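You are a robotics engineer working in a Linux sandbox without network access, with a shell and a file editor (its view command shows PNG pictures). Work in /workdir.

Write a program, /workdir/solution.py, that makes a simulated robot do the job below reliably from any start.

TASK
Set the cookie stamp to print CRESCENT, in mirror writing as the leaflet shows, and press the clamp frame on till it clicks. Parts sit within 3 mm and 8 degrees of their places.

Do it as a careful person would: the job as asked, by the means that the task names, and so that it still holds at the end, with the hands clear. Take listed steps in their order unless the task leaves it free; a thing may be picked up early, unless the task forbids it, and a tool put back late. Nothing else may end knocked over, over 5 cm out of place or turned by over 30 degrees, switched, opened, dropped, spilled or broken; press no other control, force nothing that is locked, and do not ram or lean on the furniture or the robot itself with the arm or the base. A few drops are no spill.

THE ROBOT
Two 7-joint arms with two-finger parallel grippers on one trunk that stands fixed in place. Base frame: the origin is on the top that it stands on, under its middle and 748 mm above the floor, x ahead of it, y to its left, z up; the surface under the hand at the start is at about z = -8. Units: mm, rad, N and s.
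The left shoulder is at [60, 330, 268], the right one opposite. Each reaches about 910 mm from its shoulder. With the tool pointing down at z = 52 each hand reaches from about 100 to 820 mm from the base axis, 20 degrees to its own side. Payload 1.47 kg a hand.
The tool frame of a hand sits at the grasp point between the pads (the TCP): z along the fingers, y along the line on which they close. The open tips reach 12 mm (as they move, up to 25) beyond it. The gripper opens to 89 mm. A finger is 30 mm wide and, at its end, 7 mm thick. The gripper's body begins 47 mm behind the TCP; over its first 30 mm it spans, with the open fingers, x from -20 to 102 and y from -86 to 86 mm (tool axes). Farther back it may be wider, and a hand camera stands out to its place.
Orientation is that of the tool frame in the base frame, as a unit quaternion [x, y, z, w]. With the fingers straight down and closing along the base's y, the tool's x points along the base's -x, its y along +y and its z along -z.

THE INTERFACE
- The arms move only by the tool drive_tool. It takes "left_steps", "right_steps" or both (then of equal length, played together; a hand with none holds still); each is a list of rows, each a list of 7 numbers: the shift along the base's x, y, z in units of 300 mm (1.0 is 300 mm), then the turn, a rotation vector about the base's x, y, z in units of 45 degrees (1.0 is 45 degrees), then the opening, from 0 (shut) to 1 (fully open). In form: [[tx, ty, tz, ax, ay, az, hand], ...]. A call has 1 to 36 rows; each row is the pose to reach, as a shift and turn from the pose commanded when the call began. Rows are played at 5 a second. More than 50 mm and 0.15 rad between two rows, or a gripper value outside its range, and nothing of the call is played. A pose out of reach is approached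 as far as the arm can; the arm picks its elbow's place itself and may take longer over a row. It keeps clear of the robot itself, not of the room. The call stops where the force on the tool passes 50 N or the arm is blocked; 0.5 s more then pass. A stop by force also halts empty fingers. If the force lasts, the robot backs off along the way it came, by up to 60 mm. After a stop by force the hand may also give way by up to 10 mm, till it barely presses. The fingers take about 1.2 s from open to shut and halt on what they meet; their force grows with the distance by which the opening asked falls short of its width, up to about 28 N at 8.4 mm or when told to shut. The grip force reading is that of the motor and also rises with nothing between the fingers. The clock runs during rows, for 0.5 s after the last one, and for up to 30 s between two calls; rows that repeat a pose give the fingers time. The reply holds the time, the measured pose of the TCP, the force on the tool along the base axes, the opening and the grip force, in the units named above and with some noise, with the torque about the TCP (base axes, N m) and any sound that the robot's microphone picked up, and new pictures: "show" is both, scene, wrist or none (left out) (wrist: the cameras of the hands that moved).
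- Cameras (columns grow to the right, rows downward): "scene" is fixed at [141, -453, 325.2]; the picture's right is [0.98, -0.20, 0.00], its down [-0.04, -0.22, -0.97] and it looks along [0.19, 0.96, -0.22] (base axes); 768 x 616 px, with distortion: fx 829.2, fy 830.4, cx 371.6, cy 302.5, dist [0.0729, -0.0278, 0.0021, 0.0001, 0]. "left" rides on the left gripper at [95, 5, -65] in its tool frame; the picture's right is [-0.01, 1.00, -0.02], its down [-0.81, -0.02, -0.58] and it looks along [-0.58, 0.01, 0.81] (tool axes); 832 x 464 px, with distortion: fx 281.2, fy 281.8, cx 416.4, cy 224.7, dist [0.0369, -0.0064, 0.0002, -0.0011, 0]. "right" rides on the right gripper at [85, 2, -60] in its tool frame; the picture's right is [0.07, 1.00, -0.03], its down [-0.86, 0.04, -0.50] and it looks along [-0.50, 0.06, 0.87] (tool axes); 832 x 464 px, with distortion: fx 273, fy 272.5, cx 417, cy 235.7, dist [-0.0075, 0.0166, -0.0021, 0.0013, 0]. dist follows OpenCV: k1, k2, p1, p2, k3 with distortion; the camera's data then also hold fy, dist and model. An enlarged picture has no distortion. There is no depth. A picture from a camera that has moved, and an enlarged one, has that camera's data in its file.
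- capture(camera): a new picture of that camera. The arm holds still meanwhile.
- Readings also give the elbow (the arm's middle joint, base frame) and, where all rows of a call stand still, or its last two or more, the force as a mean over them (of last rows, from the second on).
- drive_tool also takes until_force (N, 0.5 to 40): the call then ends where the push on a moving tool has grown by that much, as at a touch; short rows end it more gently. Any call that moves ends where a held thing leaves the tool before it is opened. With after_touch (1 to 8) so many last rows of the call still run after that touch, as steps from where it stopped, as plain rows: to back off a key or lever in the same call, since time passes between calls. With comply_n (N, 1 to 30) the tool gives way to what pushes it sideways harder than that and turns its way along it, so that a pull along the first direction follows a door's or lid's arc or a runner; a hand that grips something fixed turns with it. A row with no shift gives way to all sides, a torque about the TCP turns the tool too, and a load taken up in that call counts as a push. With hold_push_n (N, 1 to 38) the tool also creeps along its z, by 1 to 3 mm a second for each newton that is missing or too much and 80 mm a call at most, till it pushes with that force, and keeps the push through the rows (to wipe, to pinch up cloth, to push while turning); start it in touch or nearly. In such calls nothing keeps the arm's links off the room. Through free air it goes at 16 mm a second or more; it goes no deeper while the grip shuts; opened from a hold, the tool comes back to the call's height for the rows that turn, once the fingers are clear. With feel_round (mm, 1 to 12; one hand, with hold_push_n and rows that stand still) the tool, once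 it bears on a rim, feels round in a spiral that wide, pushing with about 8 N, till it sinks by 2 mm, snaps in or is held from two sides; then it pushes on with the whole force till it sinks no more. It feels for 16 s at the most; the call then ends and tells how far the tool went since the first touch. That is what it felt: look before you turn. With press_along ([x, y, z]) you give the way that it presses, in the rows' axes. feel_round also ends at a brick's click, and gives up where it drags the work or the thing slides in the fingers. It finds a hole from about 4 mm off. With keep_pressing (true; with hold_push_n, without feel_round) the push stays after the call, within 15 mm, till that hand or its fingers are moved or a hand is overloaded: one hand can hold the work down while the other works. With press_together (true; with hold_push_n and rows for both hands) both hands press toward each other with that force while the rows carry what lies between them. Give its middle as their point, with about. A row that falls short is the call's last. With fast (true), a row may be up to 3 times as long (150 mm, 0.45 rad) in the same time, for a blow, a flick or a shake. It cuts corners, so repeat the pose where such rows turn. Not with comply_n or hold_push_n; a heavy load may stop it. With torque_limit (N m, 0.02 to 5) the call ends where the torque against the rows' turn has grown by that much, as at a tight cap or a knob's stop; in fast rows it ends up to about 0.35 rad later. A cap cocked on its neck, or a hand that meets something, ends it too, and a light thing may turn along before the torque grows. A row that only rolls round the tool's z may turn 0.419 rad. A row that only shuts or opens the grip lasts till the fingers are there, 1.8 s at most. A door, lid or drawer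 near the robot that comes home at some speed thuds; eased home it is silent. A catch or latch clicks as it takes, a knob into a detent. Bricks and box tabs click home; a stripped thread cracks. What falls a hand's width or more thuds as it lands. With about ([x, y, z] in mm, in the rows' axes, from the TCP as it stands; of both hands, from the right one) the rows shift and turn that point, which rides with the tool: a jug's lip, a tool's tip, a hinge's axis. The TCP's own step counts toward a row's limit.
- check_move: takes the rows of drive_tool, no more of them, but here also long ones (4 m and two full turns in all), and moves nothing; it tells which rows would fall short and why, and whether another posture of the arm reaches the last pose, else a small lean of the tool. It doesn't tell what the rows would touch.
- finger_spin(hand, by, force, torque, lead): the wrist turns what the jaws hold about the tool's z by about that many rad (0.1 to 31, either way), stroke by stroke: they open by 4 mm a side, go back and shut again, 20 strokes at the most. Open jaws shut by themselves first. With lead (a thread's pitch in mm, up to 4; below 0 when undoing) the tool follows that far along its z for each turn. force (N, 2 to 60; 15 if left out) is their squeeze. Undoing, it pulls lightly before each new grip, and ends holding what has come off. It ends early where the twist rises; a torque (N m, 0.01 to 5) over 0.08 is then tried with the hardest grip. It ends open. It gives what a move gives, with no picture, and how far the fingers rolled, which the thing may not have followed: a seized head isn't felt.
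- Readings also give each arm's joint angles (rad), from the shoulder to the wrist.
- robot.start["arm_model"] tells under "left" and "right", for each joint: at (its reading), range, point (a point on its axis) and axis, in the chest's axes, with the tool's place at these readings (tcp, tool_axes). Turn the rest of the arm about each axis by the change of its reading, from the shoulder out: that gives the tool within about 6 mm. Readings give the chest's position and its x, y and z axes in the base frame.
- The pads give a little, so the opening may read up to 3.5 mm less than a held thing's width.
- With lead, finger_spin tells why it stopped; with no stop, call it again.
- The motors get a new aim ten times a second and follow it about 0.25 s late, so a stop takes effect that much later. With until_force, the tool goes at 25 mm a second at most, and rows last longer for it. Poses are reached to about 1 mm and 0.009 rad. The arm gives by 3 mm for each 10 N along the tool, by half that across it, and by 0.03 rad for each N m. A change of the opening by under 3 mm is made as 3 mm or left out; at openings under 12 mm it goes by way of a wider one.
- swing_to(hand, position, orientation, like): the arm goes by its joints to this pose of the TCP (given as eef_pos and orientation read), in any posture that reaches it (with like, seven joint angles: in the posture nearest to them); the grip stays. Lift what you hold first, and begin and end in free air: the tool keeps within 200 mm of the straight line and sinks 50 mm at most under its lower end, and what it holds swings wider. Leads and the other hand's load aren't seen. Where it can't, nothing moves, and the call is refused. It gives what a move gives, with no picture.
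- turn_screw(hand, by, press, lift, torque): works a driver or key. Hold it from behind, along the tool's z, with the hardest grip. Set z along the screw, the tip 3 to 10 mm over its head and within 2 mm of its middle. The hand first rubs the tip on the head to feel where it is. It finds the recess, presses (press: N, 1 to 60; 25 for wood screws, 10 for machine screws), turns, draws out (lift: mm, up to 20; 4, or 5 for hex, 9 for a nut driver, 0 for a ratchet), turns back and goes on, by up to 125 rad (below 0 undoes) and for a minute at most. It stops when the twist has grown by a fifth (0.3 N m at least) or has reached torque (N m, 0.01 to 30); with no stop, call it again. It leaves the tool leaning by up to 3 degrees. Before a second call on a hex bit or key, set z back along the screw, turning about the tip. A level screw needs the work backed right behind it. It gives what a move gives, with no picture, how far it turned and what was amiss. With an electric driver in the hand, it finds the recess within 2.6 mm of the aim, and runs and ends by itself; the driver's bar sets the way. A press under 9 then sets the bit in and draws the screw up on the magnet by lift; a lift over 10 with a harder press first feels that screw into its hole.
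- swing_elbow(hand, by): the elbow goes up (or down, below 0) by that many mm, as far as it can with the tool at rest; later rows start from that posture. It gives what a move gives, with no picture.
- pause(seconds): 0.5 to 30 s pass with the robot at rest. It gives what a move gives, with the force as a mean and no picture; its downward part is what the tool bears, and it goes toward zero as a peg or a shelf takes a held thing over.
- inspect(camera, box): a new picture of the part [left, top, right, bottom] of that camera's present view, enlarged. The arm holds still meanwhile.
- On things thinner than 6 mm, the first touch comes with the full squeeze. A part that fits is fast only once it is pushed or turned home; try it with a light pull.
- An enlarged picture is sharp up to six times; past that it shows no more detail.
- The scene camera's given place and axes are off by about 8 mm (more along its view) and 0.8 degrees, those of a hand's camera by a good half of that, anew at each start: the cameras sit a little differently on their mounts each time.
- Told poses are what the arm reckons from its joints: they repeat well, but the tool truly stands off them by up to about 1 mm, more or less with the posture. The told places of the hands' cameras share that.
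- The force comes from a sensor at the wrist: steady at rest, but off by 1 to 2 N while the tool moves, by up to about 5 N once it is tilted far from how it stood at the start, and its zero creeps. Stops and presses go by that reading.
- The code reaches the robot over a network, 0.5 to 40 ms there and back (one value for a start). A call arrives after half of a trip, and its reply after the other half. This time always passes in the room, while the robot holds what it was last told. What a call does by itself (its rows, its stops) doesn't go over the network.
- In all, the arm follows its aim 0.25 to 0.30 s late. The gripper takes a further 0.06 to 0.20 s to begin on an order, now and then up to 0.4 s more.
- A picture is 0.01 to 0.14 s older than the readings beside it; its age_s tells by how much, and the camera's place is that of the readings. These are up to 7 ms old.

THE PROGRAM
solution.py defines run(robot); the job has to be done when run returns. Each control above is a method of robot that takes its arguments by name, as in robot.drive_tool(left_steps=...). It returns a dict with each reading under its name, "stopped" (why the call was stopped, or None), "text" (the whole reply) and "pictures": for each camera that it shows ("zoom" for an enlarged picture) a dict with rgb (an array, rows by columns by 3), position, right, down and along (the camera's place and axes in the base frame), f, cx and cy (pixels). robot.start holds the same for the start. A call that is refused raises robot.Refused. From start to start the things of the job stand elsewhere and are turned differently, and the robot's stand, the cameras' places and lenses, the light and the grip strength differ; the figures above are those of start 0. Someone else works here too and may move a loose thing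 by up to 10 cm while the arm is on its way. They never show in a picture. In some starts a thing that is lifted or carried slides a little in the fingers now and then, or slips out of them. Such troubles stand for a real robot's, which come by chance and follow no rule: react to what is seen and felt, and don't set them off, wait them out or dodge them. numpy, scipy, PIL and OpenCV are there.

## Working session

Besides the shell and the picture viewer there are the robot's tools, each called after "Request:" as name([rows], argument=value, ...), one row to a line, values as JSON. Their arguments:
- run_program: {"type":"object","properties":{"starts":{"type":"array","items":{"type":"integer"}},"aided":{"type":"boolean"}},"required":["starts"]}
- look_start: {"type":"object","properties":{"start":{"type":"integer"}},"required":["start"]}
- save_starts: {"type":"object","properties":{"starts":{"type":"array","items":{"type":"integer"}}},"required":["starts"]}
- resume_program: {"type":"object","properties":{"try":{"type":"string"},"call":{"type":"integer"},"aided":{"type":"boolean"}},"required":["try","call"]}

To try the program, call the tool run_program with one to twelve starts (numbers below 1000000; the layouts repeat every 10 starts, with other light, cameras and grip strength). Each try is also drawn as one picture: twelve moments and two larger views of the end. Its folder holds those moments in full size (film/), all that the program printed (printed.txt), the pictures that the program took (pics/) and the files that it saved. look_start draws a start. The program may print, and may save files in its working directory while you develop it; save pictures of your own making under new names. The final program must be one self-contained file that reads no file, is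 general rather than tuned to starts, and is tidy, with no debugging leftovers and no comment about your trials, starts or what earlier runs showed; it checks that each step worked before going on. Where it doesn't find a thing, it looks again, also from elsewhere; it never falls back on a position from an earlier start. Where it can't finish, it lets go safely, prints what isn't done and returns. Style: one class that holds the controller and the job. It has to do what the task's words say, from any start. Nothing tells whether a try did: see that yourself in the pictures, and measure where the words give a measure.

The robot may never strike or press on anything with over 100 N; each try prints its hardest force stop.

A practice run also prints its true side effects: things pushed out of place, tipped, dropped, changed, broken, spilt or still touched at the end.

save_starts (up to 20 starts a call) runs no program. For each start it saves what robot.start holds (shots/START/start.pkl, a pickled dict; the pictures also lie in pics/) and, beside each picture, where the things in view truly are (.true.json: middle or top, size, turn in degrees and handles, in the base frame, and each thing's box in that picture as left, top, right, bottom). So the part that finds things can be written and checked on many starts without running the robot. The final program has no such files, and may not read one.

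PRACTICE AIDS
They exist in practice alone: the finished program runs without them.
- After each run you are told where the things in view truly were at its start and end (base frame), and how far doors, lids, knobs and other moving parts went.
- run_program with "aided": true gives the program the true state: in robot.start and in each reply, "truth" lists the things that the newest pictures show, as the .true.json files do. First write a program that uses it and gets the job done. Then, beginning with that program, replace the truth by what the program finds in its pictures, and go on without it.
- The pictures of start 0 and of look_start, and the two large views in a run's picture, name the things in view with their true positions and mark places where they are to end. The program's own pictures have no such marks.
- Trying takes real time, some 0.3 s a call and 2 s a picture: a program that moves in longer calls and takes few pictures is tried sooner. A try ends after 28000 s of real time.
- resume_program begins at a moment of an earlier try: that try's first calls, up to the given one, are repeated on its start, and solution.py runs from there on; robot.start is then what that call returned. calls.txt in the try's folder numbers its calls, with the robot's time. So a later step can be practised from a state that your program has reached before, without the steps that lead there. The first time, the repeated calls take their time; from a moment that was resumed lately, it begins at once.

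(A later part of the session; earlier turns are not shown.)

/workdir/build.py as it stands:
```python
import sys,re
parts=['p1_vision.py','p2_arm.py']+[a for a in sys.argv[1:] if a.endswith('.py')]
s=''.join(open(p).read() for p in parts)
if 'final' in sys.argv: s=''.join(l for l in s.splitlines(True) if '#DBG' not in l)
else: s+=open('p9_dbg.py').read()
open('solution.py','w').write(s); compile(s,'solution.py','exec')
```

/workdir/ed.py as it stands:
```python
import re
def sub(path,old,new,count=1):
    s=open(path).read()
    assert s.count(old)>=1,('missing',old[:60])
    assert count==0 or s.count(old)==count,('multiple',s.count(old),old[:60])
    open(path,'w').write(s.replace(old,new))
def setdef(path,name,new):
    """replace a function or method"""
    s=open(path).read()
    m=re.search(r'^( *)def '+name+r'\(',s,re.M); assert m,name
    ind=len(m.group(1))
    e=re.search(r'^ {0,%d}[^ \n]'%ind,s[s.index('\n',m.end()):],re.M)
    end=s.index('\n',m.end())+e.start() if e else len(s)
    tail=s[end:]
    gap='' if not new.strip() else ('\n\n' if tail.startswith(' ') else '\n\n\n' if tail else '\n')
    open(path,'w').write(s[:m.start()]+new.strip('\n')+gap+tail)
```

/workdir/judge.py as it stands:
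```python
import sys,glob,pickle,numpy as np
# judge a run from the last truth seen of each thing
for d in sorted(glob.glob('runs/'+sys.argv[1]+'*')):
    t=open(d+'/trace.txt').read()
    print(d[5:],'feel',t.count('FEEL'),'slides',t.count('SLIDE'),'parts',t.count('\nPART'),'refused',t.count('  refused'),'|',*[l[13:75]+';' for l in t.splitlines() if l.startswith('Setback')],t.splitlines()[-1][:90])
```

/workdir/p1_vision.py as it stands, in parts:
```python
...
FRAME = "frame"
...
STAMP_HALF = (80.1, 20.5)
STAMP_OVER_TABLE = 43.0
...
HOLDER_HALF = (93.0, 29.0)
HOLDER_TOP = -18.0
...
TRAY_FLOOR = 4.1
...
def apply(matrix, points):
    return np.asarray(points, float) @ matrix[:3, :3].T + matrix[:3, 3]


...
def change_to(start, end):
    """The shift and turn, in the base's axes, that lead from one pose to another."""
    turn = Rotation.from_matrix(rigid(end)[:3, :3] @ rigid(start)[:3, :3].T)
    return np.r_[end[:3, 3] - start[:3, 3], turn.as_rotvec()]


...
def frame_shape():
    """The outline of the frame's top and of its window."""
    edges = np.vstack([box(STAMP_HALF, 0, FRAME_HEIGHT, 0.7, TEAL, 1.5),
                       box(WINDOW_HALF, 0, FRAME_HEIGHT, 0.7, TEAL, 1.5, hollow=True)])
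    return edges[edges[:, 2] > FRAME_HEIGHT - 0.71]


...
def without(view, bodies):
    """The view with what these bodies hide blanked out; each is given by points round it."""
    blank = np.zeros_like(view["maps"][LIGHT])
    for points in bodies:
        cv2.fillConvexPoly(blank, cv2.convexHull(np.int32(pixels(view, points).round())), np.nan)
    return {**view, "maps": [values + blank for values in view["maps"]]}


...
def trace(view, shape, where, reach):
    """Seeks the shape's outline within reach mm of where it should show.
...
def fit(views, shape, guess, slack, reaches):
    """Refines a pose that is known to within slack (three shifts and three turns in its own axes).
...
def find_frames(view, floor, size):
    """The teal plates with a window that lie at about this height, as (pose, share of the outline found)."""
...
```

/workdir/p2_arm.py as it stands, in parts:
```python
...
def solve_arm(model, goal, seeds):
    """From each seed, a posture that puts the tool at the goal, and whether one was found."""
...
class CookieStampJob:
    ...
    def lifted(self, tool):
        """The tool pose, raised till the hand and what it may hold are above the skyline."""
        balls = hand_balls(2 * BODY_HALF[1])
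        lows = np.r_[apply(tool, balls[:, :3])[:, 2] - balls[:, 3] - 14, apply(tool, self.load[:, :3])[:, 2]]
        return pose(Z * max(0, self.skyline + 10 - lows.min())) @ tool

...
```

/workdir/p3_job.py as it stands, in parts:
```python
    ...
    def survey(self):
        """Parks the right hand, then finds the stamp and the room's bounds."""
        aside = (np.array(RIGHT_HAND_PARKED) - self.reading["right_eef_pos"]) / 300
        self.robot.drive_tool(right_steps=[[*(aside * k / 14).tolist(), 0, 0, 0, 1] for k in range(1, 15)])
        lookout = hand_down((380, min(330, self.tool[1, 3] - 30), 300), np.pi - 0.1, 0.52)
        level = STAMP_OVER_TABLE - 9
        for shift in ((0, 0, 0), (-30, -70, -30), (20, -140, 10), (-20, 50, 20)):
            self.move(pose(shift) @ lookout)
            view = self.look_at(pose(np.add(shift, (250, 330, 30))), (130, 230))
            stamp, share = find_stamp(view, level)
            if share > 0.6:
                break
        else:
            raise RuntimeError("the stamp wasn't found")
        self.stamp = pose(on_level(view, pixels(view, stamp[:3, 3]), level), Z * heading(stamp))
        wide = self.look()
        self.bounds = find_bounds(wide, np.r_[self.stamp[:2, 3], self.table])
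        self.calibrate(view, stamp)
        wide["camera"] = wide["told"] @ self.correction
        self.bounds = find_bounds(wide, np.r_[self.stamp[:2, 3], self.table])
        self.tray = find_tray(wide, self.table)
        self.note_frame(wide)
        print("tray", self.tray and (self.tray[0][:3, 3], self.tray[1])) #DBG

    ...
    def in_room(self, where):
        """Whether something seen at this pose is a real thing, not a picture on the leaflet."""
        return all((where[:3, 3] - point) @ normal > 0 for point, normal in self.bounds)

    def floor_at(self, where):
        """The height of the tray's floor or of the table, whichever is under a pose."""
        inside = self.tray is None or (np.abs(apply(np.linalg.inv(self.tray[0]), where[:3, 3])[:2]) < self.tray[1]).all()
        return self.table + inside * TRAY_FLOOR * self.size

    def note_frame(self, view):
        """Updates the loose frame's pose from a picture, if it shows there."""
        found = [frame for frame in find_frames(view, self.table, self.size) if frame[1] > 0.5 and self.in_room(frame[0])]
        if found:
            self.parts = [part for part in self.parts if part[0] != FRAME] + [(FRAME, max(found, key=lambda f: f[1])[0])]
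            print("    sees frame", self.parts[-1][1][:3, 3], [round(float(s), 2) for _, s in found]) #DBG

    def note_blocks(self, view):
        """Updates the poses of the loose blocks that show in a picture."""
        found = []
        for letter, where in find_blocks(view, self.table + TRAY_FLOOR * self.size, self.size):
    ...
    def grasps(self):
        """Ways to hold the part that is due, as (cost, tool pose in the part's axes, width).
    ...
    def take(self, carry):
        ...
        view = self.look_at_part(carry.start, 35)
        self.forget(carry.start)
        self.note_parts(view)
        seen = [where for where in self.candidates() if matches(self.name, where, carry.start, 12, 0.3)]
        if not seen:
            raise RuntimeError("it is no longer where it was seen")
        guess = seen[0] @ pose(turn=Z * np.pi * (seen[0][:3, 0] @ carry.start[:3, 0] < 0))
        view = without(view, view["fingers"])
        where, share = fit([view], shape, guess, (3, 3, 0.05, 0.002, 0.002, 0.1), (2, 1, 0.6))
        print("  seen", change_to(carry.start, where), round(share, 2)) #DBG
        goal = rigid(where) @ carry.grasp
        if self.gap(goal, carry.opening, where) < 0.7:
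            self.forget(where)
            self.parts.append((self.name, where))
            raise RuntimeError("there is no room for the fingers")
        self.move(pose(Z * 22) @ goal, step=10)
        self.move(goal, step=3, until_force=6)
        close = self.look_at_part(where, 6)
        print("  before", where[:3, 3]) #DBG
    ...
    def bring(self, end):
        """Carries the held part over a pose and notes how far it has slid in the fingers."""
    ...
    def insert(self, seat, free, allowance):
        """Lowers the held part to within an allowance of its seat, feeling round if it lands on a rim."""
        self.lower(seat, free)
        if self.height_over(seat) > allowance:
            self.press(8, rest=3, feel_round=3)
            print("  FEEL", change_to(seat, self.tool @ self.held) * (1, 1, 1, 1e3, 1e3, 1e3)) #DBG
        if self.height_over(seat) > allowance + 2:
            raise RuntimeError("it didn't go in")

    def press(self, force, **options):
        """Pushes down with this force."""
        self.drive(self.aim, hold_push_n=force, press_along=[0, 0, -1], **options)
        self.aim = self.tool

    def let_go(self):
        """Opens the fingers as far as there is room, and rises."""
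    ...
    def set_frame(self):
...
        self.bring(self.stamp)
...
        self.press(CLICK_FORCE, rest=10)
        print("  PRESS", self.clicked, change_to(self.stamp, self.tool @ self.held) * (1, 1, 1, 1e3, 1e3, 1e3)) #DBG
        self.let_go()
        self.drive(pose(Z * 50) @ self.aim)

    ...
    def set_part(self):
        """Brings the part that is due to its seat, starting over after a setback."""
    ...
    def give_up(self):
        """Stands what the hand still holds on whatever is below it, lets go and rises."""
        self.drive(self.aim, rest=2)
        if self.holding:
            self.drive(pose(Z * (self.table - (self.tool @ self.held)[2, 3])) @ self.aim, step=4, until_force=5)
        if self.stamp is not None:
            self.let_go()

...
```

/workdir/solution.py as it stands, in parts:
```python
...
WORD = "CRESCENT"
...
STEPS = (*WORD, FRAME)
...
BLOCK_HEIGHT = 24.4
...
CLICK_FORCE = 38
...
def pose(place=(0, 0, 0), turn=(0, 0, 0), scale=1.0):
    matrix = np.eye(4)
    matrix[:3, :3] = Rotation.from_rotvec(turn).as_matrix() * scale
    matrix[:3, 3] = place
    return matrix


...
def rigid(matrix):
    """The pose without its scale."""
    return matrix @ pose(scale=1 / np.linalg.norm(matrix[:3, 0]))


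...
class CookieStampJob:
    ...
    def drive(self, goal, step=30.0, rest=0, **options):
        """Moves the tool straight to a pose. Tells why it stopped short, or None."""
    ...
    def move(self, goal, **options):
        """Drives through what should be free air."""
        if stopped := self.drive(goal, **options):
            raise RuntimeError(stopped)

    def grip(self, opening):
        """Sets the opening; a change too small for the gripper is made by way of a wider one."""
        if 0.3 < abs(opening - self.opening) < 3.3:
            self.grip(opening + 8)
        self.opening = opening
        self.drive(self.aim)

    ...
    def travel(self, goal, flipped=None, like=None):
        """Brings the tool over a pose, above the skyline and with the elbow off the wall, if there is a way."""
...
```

```bash
cd /workdir && python3 - <<'E'
from ed import *
setdef('p3_job.py','set_frame','''
    def set_frame(self):
        """Lowers the held frame over the letters and presses it on."""
        self.bring(self.stamp)
        self.clicked = False
        self.insert(self.stamp, BLOCK_HEIGHT - 1, 4.5)
        self.press_frame()

    def press_frame(self):
        """Presses the gripped frame down, lets go and stands clear."""
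        self.press(CLICK_FORCE, rest=10)
        print("  PRESS", self.clicked) #DBG
        self.let_go()
        self.drive(pose(Z * 60) @ self.aim)
''')
setdef('p3_job.py','click_frame','''
    def click_frame(self):
        """If the frame hasn't clicked yet, grips it at other places and presses again."""
        for _, grasp, _ in list(self.grasps())[::3]:
            goal = rigid(self.stamp) @ grasp
            if not self.clicked and self.travel(goal):
                self.move(goal, step=3, until_force=6)
                self.grip(0)
                self.press_frame()
        if not self.clicked:
            raise RuntimeError("it lies on the stamp, but no click was heard")
''')
setdef('p3_job.py','work','''
    def work(self):
        """Does the job, or as much of it as can be done."""
        try:
            self.survey()
            for self.done in range(len(STEPS)):
                self.set_part()
            self.click_frame()
            print(f"The stamp is set to {WORD} and the frame has clicked on.")
        except (RuntimeError, self.robot.Refused) as trouble:
            print(f"Not done: {', '.join(STEPS[self.done:])} ({trouble}).")
            with suppress(RuntimeError, self.robot.Refused):
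                self.give_up()
        print("RESULT", self.done + self.clicked, "t", self.reading["t"]) #DBG
''')
E
python3 build.py p3_job.py; python3 - <<'E'
from ed import *
sub('/workdir/solution.py','self.press(CLICK_FORCE, rest=10)','self.press(CLICK_FORCE if self.held is None else 3, rest=10)')
E
```

```text
(no output)
```

Request:
run_program(starts=[302,304,305,307], aided=true)

```text
start 302: the program ran to its end; ended at 500 s after 357 calls; force stops 0; side effects: none; picture: runs/016_start302/film.png
truly, at the start (base frame, mm): letter c block middle [376.0, 424.0, 9.0], turned -154.0 degrees; letter r block middle [378.0, 196.0, 9.0], turned 86.0 degrees; letter e block middle [373.0, 473.0, 9.0], turned -24.0 degrees; letter s block middle [350.0, 127.0, 9.0], turned 5.0 degrees; letter c block middle [355.0, 401.0, 9.0], turned 95.0 degrees; letter e block middle [373.0, 523.0, 9.0], turned 117.0 degrees; letter n block middle [365.0, 311.0, 9.0], turned 146.0 degrees; letter t block middle [350.0, 160.0, 9.0], turned 37.0 degrees; clamp frame middle [175.0, 129.0, -1.0], turned -119.0 degrees; star die middle [366.0, 2.0, 6.0], turned -111.0 degrees; leaflet middle [549.0, 355.0, 137.0], turned -98.0 degrees; letter a block middle [362.0, 344.0, 9.0], turned -86.0 degrees; stamp block middle [273.0, 369.0, 16.0], turned -89.0 degrees; hand wheel middle [241.0, 31.0, 3.0], turned -31.0 degrees; letter tray middle [362.0, 321.0, -2.0], turned -89.0 degrees; crescent die middle [371.0, -118.0, 6.0], turned -100.0 degrees
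truly, at the end (base frame, mm): letter c block middle [274.0, 378.0, 39.0], turned -89.0 degrees; letter r block middle [274.0, 329.0, 39.0], turned -89.0 degrees; letter e block middle [273.0, 394.0, 39.0], turned -89.0 degrees; letter s block middle [274.0, 361.0, 39.0], turned -89.0 degrees; letter c block middle [275.0, 312.0, 39.0], turned -89.0 degrees; letter e block middle [274.0, 345.0, 39.0], turned -89.0 degrees; letter n block middle [273.0, 410.0, 39.0], turned -89.0 degrees; letter t block middle [273.0, 427.0, 39.0], turned -90.0 degrees; clamp frame middle [274.0, 369.0, 40.0], turned -89.0 degrees; stamp block middle [274.0, 369.0, 16.0], turned -89.0 degrees; letter a block middle [361.0, 344.0, 9.0], turned -86.0 degrees; letter tray middle [362.0, 321.0, -2.0], turned -89.0 degrees; letter l block middle [363.0, 252.0, 9.0], turned 91.0 degrees; leaflet middle [549.0, 355.0, 137.0], turned -98.0 degrees; press barrel middle [352.0, -276.0, 42.0], turned -74.0 degrees; hand wheel middle [241.0, 31.0, 3.0], turned -31.0 degrees
RESULT 9 t 499.6

start 304: the program ran to its end; ended at 462 s after 332 calls; force stops 0; side effects: none; picture: runs/016_start304/film.png
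truly, at the start (base frame, mm): letter c block middle [311.0, 353.0, 7.0], turned 157.0 degrees; letter r block middle [347.0, 203.0, 7.0], turned -60.0 degrees; letter e block middle [280.0, 482.0, 7.0], turned -92.0 degrees; letter s block middle [346.0, 264.0, 7.0], turned -79.0 degrees; letter c block middle [280.0, 547.0, 7.0], turned 12.0 degrees; letter e block middle [324.0, 224.0, 7.0], turned 120.0 degrees; letter n block middle [292.0, 437.0, 7.0], turned -91.0 degrees; letter t block middle [264.0, 582.0, 7.0], turned 146.0 degrees; clamp frame middle [144.0, 148.0, -4.0], turned -102.0 degrees; star die middle [365.0, 50.0, 5.0], turned -113.0 degrees; leaflet middle [473.0, 436.0, 122.0], turned -80.0 degrees; crescent die middle [334.0, -26.0, 5.0], turned -54.0 degrees; ribbon die middle [413.0, -121.0, 5.0], turned -58.0 degrees; hand wheel middle [284.0, 97.0, 0.0], turned -112.0 degrees; leaflet middle [637.0, -142.0, 122.0], turned -75.0 degrees; press barrel middle [416.0, -198.0, 42.0], turned -123.0 degrees
truly, at the end (base frame, mm): letter c block middle [237.0, 363.0, 36.0], turned -79.0 degrees; letter r block middle [234.0, 378.0, 36.0], turned -79.0 degrees; letter e block middle [221.0, 441.0, 36.0], turned -78.0 degrees; letter s block middle [228.0, 410.0, 36.0], turned -79.0 degrees; letter c block middle [224.0, 425.0, 36.0], turned -79.0 degrees; letter e block middle [231.0, 394.0, 36.0], turned -79.0 degrees; letter n block middle [219.0, 456.0, 36.0], turned -79.0 degrees; letter t block middle [215.0, 473.0, 36.0], turned -79.0 degrees; clamp frame middle [226.0, 417.0, 36.0], turned -79.0 degrees; stamp block middle [226.0, 417.0, 13.0], turned -79.0 degrees; letter a block middle [307.0, 407.0, 7.0], turned -77.0 degrees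; letter tray middle [310.0, 386.0, -5.0], turned -80.0 degrees; letter l block middle [321.0, 321.0, 7.0], turned 100.0 degrees; leaflet middle [473.0, 436.0, 122.0], turned -80.0 degrees; hand wheel middle [284.0, 97.0, 0.0], turned -112.0 degrees; chilled dough log middle [297.0, -290.0, 25.0], turned -169.0 degrees
RESULT 9 t 461.9

start 305: the program ran to its end; ended at 441 s after 335 calls; force stops 0; side effects: none; picture: runs/016_start305/film.png
truly, at the start (base frame, mm): letter c block middle [362.0, 535.0, 7.0], turned -60.0 degrees; letter r block middle [386.0, 102.0, 7.0], turned -61.0 degrees; letter e block middle [380.0, 141.0, 7.0], turned -72.0 degrees; letter s block middle [375.0, 381.0, 7.0], turned 150.0 degrees; letter c block middle [382.0, 290.0, 7.0], turned 41.0 degrees; letter e block middle [365.0, 487.0, 7.0], turned 176.0 degrees; letter n block middle [374.0, 184.0, 7.0], turned 113.0 degrees; letter t block middle [372.0, 434.0, 7.0], turned -157.0 degrees; clamp frame middle [234.0, 114.0, -3.0], turned -70.0 degrees; leaflet middle [558.0, 389.0, 122.0], turned -89.0 degrees; letter a block middle [377.0, 326.0, 7.0], turned -83.0 degrees; star die middle [316.0, -2.0, 4.0], turned -71.0 degrees; letter l block middle [383.0, 231.0, 7.0], turned 94.0 degrees; stamp block middle [247.0, 359.0, 15.0], turned -86.0 degrees; leaflet middle [587.0, -167.0, 122.0], turned -80.0 degrees; letter tray middle [379.0, 302.0, -5.0], turned -86.0 degrees
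truly, at the end (base frame, mm): letter c block middle [247.0, 368.0, 40.0], turned -86.0 degrees; letter r block middle [251.0, 315.0, 40.0], turned -85.0 degrees; letter e block middle [250.0, 333.0, 40.0], turned -86.0 degrees; letter s block middle [248.0, 350.0, 40.0], turned -86.0 degrees; letter c block middle [252.0, 298.0, 40.0], turned -86.0 degrees; letter e block middle [246.0, 385.0, 40.0], turned -86.0 degrees; letter n block middle [244.0, 403.0, 40.0], turned 95.0 degrees; letter t block middle [243.0, 420.0, 40.0], turned -86.0 degrees; clamp frame middle [247.0, 359.0, 40.0], turned -86.0 degrees; stamp block middle [247.0, 359.0, 15.0], turned -86.0 degrees; letter a block middle [377.0, 326.0, 7.0], turned -83.0 degrees; letter tray middle [379.0, 302.0, -5.0], turned -86.0 degrees; letter l block middle [383.0, 231.0, 7.0], turned 94.0 degrees; leaflet middle [558.0, 389.0, 122.0], turned -89.0 degrees; press barrel middle [359.0, -323.0, 41.0], turned -124.0 degrees; star die middle [316.0, -2.0, 4.0], turned -71.0 degrees
RESULT 9 t 440.9

start 307: the program ran to its end; ended at 545 s after 411 calls; force stops 0; side effects: none; picture: runs/016_start307/film.png
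truly, at the start (base frame, mm): letter c block middle [309.0, 273.0, 10.0], turned 39.0 degrees; letter r block middle [259.0, 33.0, 10.0], turned 72.0 degrees; letter e block middle [266.0, -17.0, 10.0], turned -11.0 degrees; letter s block middle [296.0, 177.0, 10.0], turned 134.0 degrees; letter c block middle [338.0, 343.0, 10.0], turned 147.0 degrees; letter e block middle [319.0, 312.0, 10.0], turned -14.0 degrees; letter n block middle [330.0, 395.0, 10.0], turned 148.0 degrees; letter t block middle [284.0, 96.0, 10.0], turned -154.0 degrees; clamp frame middle [148.0, 44.0, -1.0], turned -74.0 degrees; stamp block middle [222.0, 231.0, 18.0], turned -100.0 degrees; letter a block middle [300.0, 212.0, 10.0], turned -98.0 degrees; leaflet middle [502.0, 161.0, 123.0], turned -114.0 degrees; letter tray middle [296.0, 191.0, -3.0], turned -101.0 degrees; letter l block middle [284.0, 128.0, 10.0], turned 79.0 degrees; star die middle [210.0, -147.0, 7.0], turned -121.0 degrees
truly, at the end (base frame, mm): letter c block middle [212.0, 168.0, 44.0], turned -100.0 degrees; letter r block middle [215.0, 186.0, 44.0], turned -100.0 degrees; letter e block middle [218.0, 204.0, 44.0], turned -100.0 degrees; letter s block middle [221.0, 222.0, 44.0], turned -99.0 degrees; letter c block middle [224.0, 240.0, 44.0], turned -100.0 degrees; letter e block middle [227.0, 258.0, 44.0], turned -99.0 degrees; letter n block middle [230.0, 276.0, 44.0], turned 80.0 degrees; letter t block middle [233.0, 294.0, 44.0], turned -100.0 degrees; clamp frame middle [222.0, 231.0, 45.0], turned -100.0 degrees; stamp block middle [222.0, 231.0, 18.0], turned -100.0 degrees; letter a block middle [300.0, 212.0, 10.0], turned -98.0 degrees; letter l block middle [284.0, 128.0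, 10.0], turned 79.0 degrees; letter tray middle [296.0, 191.0, -3.0], turned -101.0 degrees; leaflet middle [502.0, 161.0, 123.0], turned -114.0 degrees; leaflet middle [404.0, -382.0, 123.0], turned -115.0 degrees; hand wheel middle [108.0, -107.0, 3.0], turned -100.0 degrees
RESULT 9 t 545.0
```

```bash
cd /workdir && python3 judge.py 016; for s in 302 304 305 307; do grep -A30 "PRESS False" runs/016_start$s/trace.txt | grep -B3 -A5 "PRESS True" | cut -c1-160; done; grep -h -B1 "PRESS True" runs/01[234]*/trace.txt | grep drive | cut -c1-130
```

```text
016_start302 feel 7 slides 3 parts 12 refused 0 | T: it didn't go in; RESULT 9 t 499.6
016_start304 feel 3 slides 0 parts 12 refused 0 | RESULT 9 t 461.9
016_start305 feel 2 slides 1 parts 11 refused 0 | RESULT 9 t 440.9
016_start307 feel 7 slides 3 parts 13 refused 11 | RESULT 9 t 545.0
    491.2 drive [273.8 369.1  59.8] err [ 0.2  0.2 -0.2] F [0.1, 0.3, 0.1] w 47.6  
    492.9 drive [273.8 369.1  59.8] err [ 0.2  0.2 -0.2] F [0.2, 0.3, 0.4] w 38.4  
    495.6 drive [274.  369.4  55.6] err [ 0.4  0.5 -4.4] F [-8.8, -2.2, 37.3] w 38.4  {'heard': 'snap'}
  PRESS True
    497.6 drive [274.  369.6  55.7] err [0.  0.2 0.1] F [-0.1, 0.5, -0.1] w 47.6  
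    498.7 drive [274.  369.2  91.3] err [ 0.  -0.2 -9.1] F [-0.3, 0.2, -0.2] w 47.6  
    499.6 drive [273.6 369.  151.5] err [-0.4 -0.4 -8.9] F [-0.1, 0.5, 0.2] w 47.6  
The stamp is set to CRESCENT and the frame has clicked on.
RESULT 9 t 499.6
    453.2 drive [225.5 417.   56.8] err [ 0.1 -0.   0.1] F [0.1, -0.4, -0.1] w 46.3  
    454.6 drive [225.5 417.   56.8] err [ 0.1 -0.   0.1] F [0.1, -0.6, 0.2] w 37.7  
    457.3 drive [226.4 417.2  52.2] err [ 1.   0.2 -4.5] F [-10.7, -2.8, 40.4] w 37.7  {'heard': 'snap'}
  PRESS True
    459.8 drive [226.3 417.3  52.4] err [-0.1  0.1  0.2] F [0.2, 0.0, -0.2] w 46.3  
    461.0 drive [225.7 417.1  87.9] err [-0.7 -0.1 -8.5] F [0.2, 0.1, -0.4] w 46.3  
    461.9 drive [226.  417.1 147.9] err [-0.4 -0.1 -8.5] F [0.3, -0.5, -0.2] w 46.3  
The stamp is set to CRESCENT and the frame has clicked on.
RESULT 9 t 461.9
    432.1 drive [247.  358.7  58. ] err [ 0.2  0.  -0.5] F [0.3, 0.4, -0.2] w 50.0  
    433.5 drive [247.  358.5  58.2] err [ 0.2 -0.2 -0.3] F [0.2, 0.2, 0.2] w 41.2  
    436.2 drive [247.8 358.8  55.5] err [ 1.   0.1 -3. ] F [-10.0, -3.0, 42.1] w 41.2  {'heard': 'snap'}
  PRESS True
    438.7 drive [247.8 359.1  55.6] err [0.  0.3 0.1] F [0.2, 0.5, -0.3] w 50.0  
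    439.8 drive [246.9 357.9  90.9] err [-0.9 -0.9 -9.3] F [0.3, 0.3, -0.4] w 50.0  
    440.9 drive [246.9 358.4 151.1] err [-0.9 -0.4 -9.1] F [0.3, 0.3, -0.5] w 50.0  
The stamp is set to CRESCENT and the frame has clicked on.
RESULT 9 t 440.9
    536.1 drive [216.3 201.7  61.8] err [-0.3  0.4 -0.1] F [-0.3, 0.5, 0.6] w 52.4  
    538.0 drive [216.7 201.4  62.3] err [0.1 0.1 0.4] F [-0.3, 0.6, 1.0] w 43.1  
    540.7 drive [217.6 201.   59.4] err [ 1.  -0.3 -2.5] F [-6.0, 7.9, 37.9] w 43.1  {'heard': 'snap'}
  PRESS True
    542.7 drive [217.6 200.9  59.6] err [ 0.  -0.1  0.2] F [0.3, 0.9, 0.9] w 52.4  
    544.0 drive [216.6 201.1  96. ] err [-1.   0.1 -8.9] F [-0.3, 0.1, 0.7] w 52.4  
    545.0 drive [216.  200.9 156.3] err [-1.6 -0.1 -8.6] F [0.0, 0.2, 0.6] w 52.4  
The stamp is set to CRESCENT and the frame has clicked on.
RESULT 9 t 545.0
    420.6 drive [295.2 351.1  53.2] err [ 0.3  0.3 -5.3] F [-5.7, -2.3, 39.0] w 38.0  {'heard': 'snap'}
    452.0 drive [247.6 358.5  55.4] err [ 1.   0.  -5.6] F [-6.0, -0.7, 31.5] w 40.7  {'heard': 'snap'}
    566.7 drive [222.1 230.7  59.4] err [ 0.3 -0.5 -7. ] F [-8.8, 6.7, 37.2] w 43.2  {'heard': 'snap'}
    422.7 drive [278.3 339.7  54.1] err [ 0.4 -0.1 -5. ] F [-9.0, -1.3, 37.7] w 38.4  {'heard': 'snap'}
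    444.4 drive [289.5 355.1  58.9] err [ 0.1  0.1 -4.3] F [-8.9, -0.3, 38.6] w 43.2  {'heard': 'snap'}
    416.6 drive [294.  352.9  53.3] err [ 0.5  0.4 -5. ] F [-7.6, -1.5, 37.4] w 38.1  {'heard': 'snap'}
    399.9 drive [273.9 369.5  55.8] err [ 0.6  0.1 -5.4] F [-8.4, -1.8, 34.9] w 38.5  {'heard': 'snap'}
    427.5 drive [267.4 370.3  56.7] err [ 0.7  0.6 -5.4] F [-7.4, 0.1, 34.4] w 41.6  {'heard': 'snap'}
    561.6 drive [223.5 432.4  52.3] err [ 0.   0.  -5.5] F [-11.3, -5.0, 42.8] w 37.6  {'heard': 'snap'}
    407.2 drive [247.2 358.5  55.5] err [ 0.5  0.  -5.6] F [-8.4, -1.2, 37.1] w 41.2  {'heard': 'snap', 'stops so far': '1, the ha
    458.6 drive [265.5 357.4  54.7] err [ 0.7  0.3 -4.1] F [-7.7, -0.7, 36.9] w 37.6  {'heard': 'snap'}
    437.6 drive [279.1 340.8  53.7] err [ 0.6  0.5 -5.4] F [-9.3, 0.2, 41.7] w 38.4  {'heard': 'snap'}
    418.9 drive [189.7 419.3  51.6] err [ 0.4  0.6 -4.9] F [-6.3, -2.5, 37.3] w 37.1  {'heard': 'snap'}
    381.9 drive [273.6 368.8  55.5] err [ 0.3  0.7 -4.5] F [-9.3, -2.6, 38.8] w 38.4  {'heard': 'snap'}
    416.4 drive [267.7 368.4  56.5] err [ 0.9  0.4 -4.7] F [-10.1, -1.6, 39.3] w 41.6  {'heard': 'snap'}
    405.6 drive [288.8 355.7  58.3] err [ 0.4  0.1 -5.1] F [-9.0, -0.3, 38.7] w 43.2  {'heard': 'snap'}
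    371.7 drive [294.5 351.2  55.6] err [ 0.7  0.5 -8.2] F [-7.1, -2.1, 32.1] w 38.1  {'heard': 'snap'}
    411.1 drive [274.3 369.6  55.8] err [ 0.5  0.7 -4.8] F [-8.0, -1.3, 37.4] w 38.5  {'heard': 'snap'}
    456.9 drive [226.3 417.7  52.4] err [ 0.6  0.6 -3.8] F [-10.0, -7.2, 41.6] w 37.5  {'heard': 'snap'}
    463.7 drive [247.5 359.3  55.4] err [ 0.6  0.  -5.2] F [-11.3, -1.0, 40.6] w 41.0  {'heard': 'snap'}
    446.2 drive [265.2 356.7  54.6] err [ 0.9  0.4 -5.1] F [-7.6, 0.2, 36.8] w 37.7  {'heard': 'snap'}
    473.9 drive [222.6 229.9  59.2] err [ 0.4 -0.8 -7. ] F [-6.5, 3.5, 34.2] w 43.2  {'heard': 'snap'}
    409.8 drive [279.1 339.1  54.1] err [ 0.8  0.2 -5.5] F [-8.6, -1.8, 35.9] w 38.5  {'heard': 'snap'}
    519.5 drive [189.6 418.8  51.9] err [ 1.2  0.6 -4.4] F [-6.2, -5.3, 40.5] w 37.1  {'heard': 'snap'}
    483.0 drive [247.6 359.   55.5] err [ 0.6  0.3 -6.2] F [-12.4, 0.0, 40.1] w 40.9  {'heard': 'snap'}
    474.8 drive [222.1 231.   59.2] err [ 0.3 -0.5 -5.8] F [-8.1, 5.8, 36.6] w 43.3  {'heard': 'snap'}
```

```bash
cd /workdir && grep -B24 -A50 "Setback" runs/016_start302/trace.txt | grep -v swing | cut -c1-330; grep -ho "since the first touch': \[[^]]*\]" runs/01[2-6]*/trace.txt | sed "s/.*\[//; s/\]//" | python3 -c "
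import sys,numpy as np
a=np.array([eval(l) for l in sys.stdin]); print(len(a), a.mean(0), np.percentile(np.linalg.norm(a[:,:2],axis=1),[25,50,75,90,97,100]), np.percentile(a[:,2],[0,10,25,50,75,90,100]))"
```

```text
PART T [350.23 160.21  -2.78] to [272.4  426.52  27.69] cost 2.3 grasp [-7.24 -0.   34.91] 3.14 22.5 [ 1.39  0.37 -1.02  2.18 -2.71 -0.81  0.73]
    364.8 drive [272.1 417.1 100.1] err [ 0.2  0.  -0.1] F [0.1, 0.3, 0.0] w 22.4  
    pic 54 take
    sees [('T', 350.0, 160.0)]
  seen [ 0.02 -0.33  0.   -0.   -0.    0.02] 0.92
    369.2 drive [344.7 155.8  53.9] err [ 0.2  0.3 -0.2] F [0.2, 0.2, 0.1] w 22.4  
    371.3 drive [344.8 155.1  32.4] err [ 0.3 -0.4  0.3] F [-0.2, 0.3, 0.0] w 22.4  
    pic 55 take
  before [350.25 159.88  -2.78]
  close  [349.77 159.52  -1.76] 0.9
    373.7 drive [344.6 155.   32.5] err [ 0.1 -0.5  0.4] F [-0.2, 0.7, -0.2] w 13.6  
    375.3 drive [344.5 156.4 100.6] err [0.  0.9 0.4] F [0.0, 0.2, 0.0] w 13.6  
    pic 56 bring
  slide -0.4 0.88 0.82
    pic 57 set_letter
  stamp [-0.47 -0.55  0.    0.06  0.    0.63] 0.98
    382.9 drive [272.2 433.3 100.5] err [0.3 0.6 0.1] F [0.3, 0.2, 0.1] w 13.6  
    385.0 drive [272.1 432.6  71.4] err [ 0.2 -0.1 -0.1] F [0.2, 0.3, 0.0] w 13.6  
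    386.6 drive [272.2 432.9  69.2] err [0.3 0.2 9.7] F [0.0, 0.3, 0.0] w 13.6 stopped in row 5 (left hand): the force on the tool changed by as much as was asked 
  LOWER [ 0.25  0.17  7.23 -0.09  2.83  3.58]
    396.9 drive [272.5 435.7  64.3] err [ 0.3  2.8 -4.9] F [0.0, 0.5, 0.4] w 13.6 stopped in row 4 (left hand): it sank and bears again, or is held from two sides {'the left tool went since the first touch': [0.6, 2.2, 0.0]}
  FEEL [  0.82   1.91   2.56 -31.08  -8.82  -4.92]
Setback with T: it didn't go in
    pic 58 set_part
    399.1 drive [272.4 435.7  64.3] err [-0.1  0.   0. ] F [0.1, 0.3, 0.1] w 13.6  
    400.2 drive [272.6 436.  101.1] err [0.1 0.3 0.4] F [0.2, 0.2, 0.0] w 13.6  
    pic 59 bring
  SLIDE 4.0 0.99 0.22
    pic 60 put_down
    sees []
    407.6 drive [344.6 156.4 100.2] err [-0.1  0.   0. ] F [-0.2, 0.5, 0.0] w 13.6  
    411.2 drive [344.7 156.3  40. ] err [-0.  -0.1 -0.5] F [-0.2, 0.4, -0.1] w 13.6  
    412.8 drive [344.6 156.2  37.2] err [-0.1 -0.2  4.2] F [-0.1, 0.3, 0.0] w 13.6 stopped in row 6 (left hand): the force on the tool changed by as much as was asked 
  LOWER [-0.15 -0.2   1.7   1.01 -0.41 -1.9 ]
    414.0 drive [344.6 156.2  37.1] err [ 0.   0.  -0.1] F [0.1, 0.2, 0.0] w 22.4  
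    415.5 drive [344.8 156.7 100.3] err [0.2 0.5 0.1] F [0.1, 0.3, 0.1] w 22.4  
PART T [350.23 160.21  -2.78] to [272.4  426.52  27.69] cost 2.3 grasp [-7.24 -0.   34.91] 3.14 22.5 [ 1.43  0.39 -1.07  2.18 -2.67 -0.82  0.68]
    416.6 drive [344.7 156.8  99.9] err [ 0.1  0.6 -0.3] F [0.3, 0.4, 0.1] w 22.4  
    pic 61 take
    sees [('T', 351.0, 160.0)]
  seen [ 0.53  0.13  0.01 -0.   -0.    0.  ] 0.95
    420.1 drive [344.7 156.   54. ] err [-0.2 -0.1 -0.1] F [0.1, 0.4, -0.2] w 22.4  
    422.2 drive [345.1 156.   32.2] err [ 0.2 -0.1  0.1] F [0.3, 0.4, 0.0] w 22.4  
    pic 62 take
  before [350.76 160.33  -2.77]
  close  [350.34 159.95  -1.83] 0.95
    424.6 drive [345.1 156.   32.4] err [ 0.2 -0.1  0.3] F [0.2, 0.4, -0.2] w 13.6  
    426.2 drive [344.7 156.3 100.3] err [-0.2  0.2  0.1] F [0.0, 0.4, -0.3] w 13.6  
    pic 63 bring
  slide 1.0 0.74 0.64
    pic 64 set_letter
  stamp [ 0.71  0.55  0.    0.04  0.   -0.69] 0.96
    433.7 drive [273.2 433.6 100. ] err [ 0.1 -0.1  0. ] F [0.3, 0.3, 0.0] w 13.6  
    435.8 drive [273.  433.6  71.2] err [-0.1 -0.1 -0.2] F [-0.1, 0.0, -0.2] w 13.6  
    438.4 drive [272.8 434.2  63.9] err [-0.3  0.5  4.5] F [0.1, 0.5, 0.5] w 13.6 stopped in row 10 (left hand): the force on the tool changed by as much as was asked 
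  LOWER [-0.32  0.51  2.   -0.07  2.83  4.9 ]
    445.4 drive [270.7 433.6  64.2] err [-2.1 -0.6  0.3] F [1.7, 0.0, 0.1] w 13.6 stopped in row 4 (left hand): it sank and bears again, or is held from two sides {'the left tool went since the first touch': [-2.2, -0.5, 0.4]}
  FEEL [ -1.88   0.01   2.28   2.99 -19.76 -21.97]
    446.3 drive [270.5 433.6  64.1] err [-0.2  0.  -0.1] F [-0.1, 0.4, -0.2] w 22.4  
    447.5 drive [270.3 433.3 100.8] err [-0.4 -0.3  0.3] F [-0.1, 0.2, 0.0] w 22.4  
    pic 65 shows_seated
  check [('T', array([-0.53,  0.03, -0.02]))]
PART frame [178.1  129.65  -5.82] to [273.63 368.94  33.8 ] cost 1.9 grasp [ 0.   0.  26.2] 3.14 47.6 [-0.43 -0.35  1.24  2.56 -2.65 -0.76 -1.65]
    450.2 drive [270.2 433.3 100.4] err [-0.5 -0.3 -0.1] F [0.0, 0.0, 0.0] w 47.6  
    pic 66 take
    sees []
120 [-0.78416667  0.01833333 -2.3575    ] [0.80466933 1.61157731 2.36197551 2.72946881 2.98444255 3.08868904] [-6.1  -5.5  -5.1  -0.05  0.2   0.3   0.5 ]
```

```bash
cd /workdir && cat > t32.py <<'E'
import glob,re,numpy as np,sys
rows=[]
num=lambda l:np.array(l[l.index('[')+1:l.index(']')].split(),float)
for d in sorted(glob.glob('runs/'+sys.argv[1]+'*')):
    L=open(d+'/trace.txt').read().splitlines(); st=False
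    for i,l in enumerate(L):
        if l.startswith('  before'): z0=num(l)[2]
        if l.startswith('  close'): dz=num(l)[2]-z0
        if l.startswith('  stamp ['): st=True
        if l.startswith('  LOWER') and st:
            st=False; f=[x for x in L[i+1:i+3] if 'FEEL' in x]
            rows.append((num(l)[2],num(f[0])[2] if f else np.nan,dz))
a=np.array(rows); print(len(a))
for lo,hi in ((-9,-1),(-1,0),(0,.5),(.5,1),(1,2),(2,3),(3,4),(4,5),(5,6),(6,7),(7,19)):
    s=a[(a[:,0]>lo)&(a[:,0]<=hi)]
    print(lo,hi,len(s),'sank',np.sort((s[:,0]-s[:,1])[np.isfinite(s[:,1])]).round(1))
fin=np.where(np.isfinite(a[:,1]),a[:,1],a[:,0]); print(np.percentile(fin,[0,2,10,50,90,98,100]),np.polyfit(a[:,2],fin,1),fin.std(),(fin-a[:,2]).std(),(fin-.5*a[:,2]).std())
E
python3 t32.py 01[2-6]
```

```text
266
-9 -1 24 sank []
-1 0 99 sank []
0 0.5 23 sank []
0.5 1 6 sank [-0.4 -0.3 -0.1 -0.1  0.1  0.3]
1 2 1 sank [-0.3]
2 3 4 sank [-0.3  0.1  4.3  5. ]
3 4 18 sank [4.3 4.4 4.5 4.6 4.6 4.6 4.7 4.8 4.8 5.  5.  5.  5.1 5.2 5.2 5.2 5.3 5.5]
4 5 52 sank [4.3 4.4 4.4 4.5 4.5 4.6 4.7 4.7 4.7 4.8 4.8 4.8 4.8 4.8 4.8 4.8 4.8 4.8
 4.8 4.8 4.9 4.9 4.9 4.9 4.9 4.9 4.9 4.9 5.  5.  5.  5.  5.1 5.1 5.1 5.1
 5.2 5.2 5.2 5.2 5.2 5.3 5.3 5.4 5.4 5.5 5.5 5.5 5.5 5.7 5.9 6. ]
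5 6 31 sank [4.8 4.9 4.9 5.  5.1 5.1 5.2 5.2 5.3 5.3 5.3 5.4 5.5 5.5 5.5 5.5 5.5 5.6
 5.6 5.6 5.6 5.7 5.7 5.8 5.8 5.8 5.8 5.9 5.9 5.9 6. ]
6 7 6 sank [5.  5.3 5.4 5.5 5.7 6.4]
7 19 2 sank [4.7 5.8]
[-3.04  -1.754 -1.22  -0.46   0.265  1.214  2.56 ] [ 0.68775671 -0.33812445] 0.6966531047540014 0.5627991418814973 0.5374006162170596
```

```bash
cd /workdir && sed -i 's/> allowance + 2:/> allowance + 2.5:/' p3_job.py && python3 build.py p3_job.py final && awk 'length>120{print FILENAME":"FNR": "length": "$0}' p1_vision.py p2_arm.py p3_job.py | grep -v DBG; wc solution.py
```

```text
p1_vision.py:431: 122:                 yield fit([view], frame_shape(), guess @ pose(scale=size), (9, 9, 0.5, 0.002, 0.002, 0.1), (7, 4, 2.5, 2))
p2_arm.py:187: 126:         high, found = solve_arm(self.model, self.lifted(goal), np.vstack([seeds, near + self.random.normal(0, 0.2, (20, 7))]))
p3_job.py:64: 121:         inside = self.tray is None or (np.abs(apply(np.linalg.inv(self.tray[0]), where[:3, 3])[:2]) < self.tray[1]).all()
p3_job.py:69: 122:         found = [frame for frame in find_frames(view, self.table, self.size) if frame[1] > 0.5 and self.in_room(frame[0])]
p3_job.py:71: 121:             self.parts = [part for part in self.parts if part[0] != FRAME] + [(FRAME, max(found, key=lambda f: f[1])[0])]
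p3_job.py:129: 123:         boxes += [(self.stamp, STAMP_HALF, -STAMP_OVER_TABLE, 0), (self.stamp, HOLDER_HALF, -STAMP_OVER_TABLE, HOLDER_TOP)]
p3_job.py:151: 125:         for quarter, depth, lean, shift in product(range(4), (13.5, 10.5, 8), (0, 0.2, -0.2, 0.4, -0.4), (0, aside, -aside)):
p3_job.py:253: 130:         where, share = fit([view, without(close, close["fingers"])], shape, where, (2, 2, 0.5, 0.002, 0.002, 0.05), (1, 0.6, 0.5))
 1175  7224 58394 solution.py
```

```bash
cd /workdir && python3 - <<'E'
from ed import *
sub('p1_vision.py','''                yield fit([view], frame_shape(), guess @ pose(scale=size), (9, 9, 0.5, 0.002, 0.002, 0.1), (7, 4, 2.5, 2))
''','''                yield fit([view], frame_shape(), guess @ pose(scale=size),
                          (9, 9, 0.5, 0.002, 0.002, 0.1), (7, 4, 2.5, 2))
''')
sub('p2_arm.py','''        high, found = solve_arm(self.model, self.lifted(goal), np.vstack([seeds, near + self.random.normal(0, 0.2, (20, 7))]))
''','''        seeds = np.vstack([seeds, near + self.random.normal(0, 0.2, (20, 7))])
        high, found = solve_arm(self.model, self.lifted(goal), seeds)
''')
setdef('p3_job.py','floor_at','''
    def floor_at(self, where):
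        """The height of the tray's floor or of the table, whichever is under a pose."""
        if self.tray is not None:
            tray, half = self.tray
            if (np.abs(apply(np.linalg.inv(tray), where[:3, 3])[:2]) > half).any():
                return self.table
        return self.table + TRAY_FLOOR * self.size
''')
setdef('p3_job.py','note_frame','''
    def note_frame(self, view):
        """Updates the loose frame's pose from a picture, if it shows there."""
        found = [(where, share) for where, share in find_frames(view, self.table, self.size)
                 if share > 0.5 and self.in_room(where)]
        if found:
            where, _ = max(found, key=lambda frame: frame[1])
            self.parts = [part for part in self.parts if part[0] != FRAME] + [(FRAME, where)]
            print("    sees frame", self.parts[-1][1][:3, 3], [round(float(s), 2) for _, s in found]) #DBG
''')
sub('p3_job.py','''        boxes += [(self.stamp, STAMP_HALF, -STAMP_OVER_TABLE, 0), (self.stamp, HOLDER_HALF, -STAMP_OVER_TABLE, HOLDER_TOP)]
''','''        boxes += [(self.stamp, STAMP_HALF, -STAMP_OVER_TABLE, 0),
                  (self.stamp, HOLDER_HALF, -STAMP_OVER_TABLE, HOLDER_TOP)]
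''')
sub('p3_job.py','''        for quarter, depth, lean, shift in product(range(4), (13.5, 10.5, 8), (0, 0.2, -0.2, 0.4, -0.4), (0, aside, -aside)):
''','''        depths, leans, shifts = (13.5, 10.5, 8), (0, 0.2, -0.2, 0.4, -0.4), (0, aside, -aside)
        for quarter, depth, lean, shift in product(range(4), depths, leans, shifts):
''')
sub('p3_job.py','''        where, share = fit([view, without(close, close["fingers"])], shape, where, (2, 2, 0.5, 0.002, 0.002, 0.05), (1, 0.6, 0.5))
        print("  close ", where[:3, 3], round(share, 2)) #DBG
''','''        where, _ = fit([view, without(close, close["fingers"])], shape, where,
                       (2, 2, 0.5, 0.002, 0.002, 0.05), (1, 0.6, 0.5))
        print("  close ", where[:3, 3], round(_, 2)) #DBG
''')
sub('p3_job.py','''        where, share = fit([view], shape, guess, (3, 3, 0.05, 0.002, 0.002, 0.1), (2, 1, 0.6))
        print("  seen", change_to(carry.start, where), round(share, 2)) #DBG
''','''        where, _ = fit([view], shape, guess, (3, 3, 0.05, 0.002, 0.002, 0.1), (2, 1, 0.6))
        print("  seen", change_to(carry.start, where), round(_, 2)) #DBG
''')
E
python3 build.py p3_job.py
```

```text
(no output)
```

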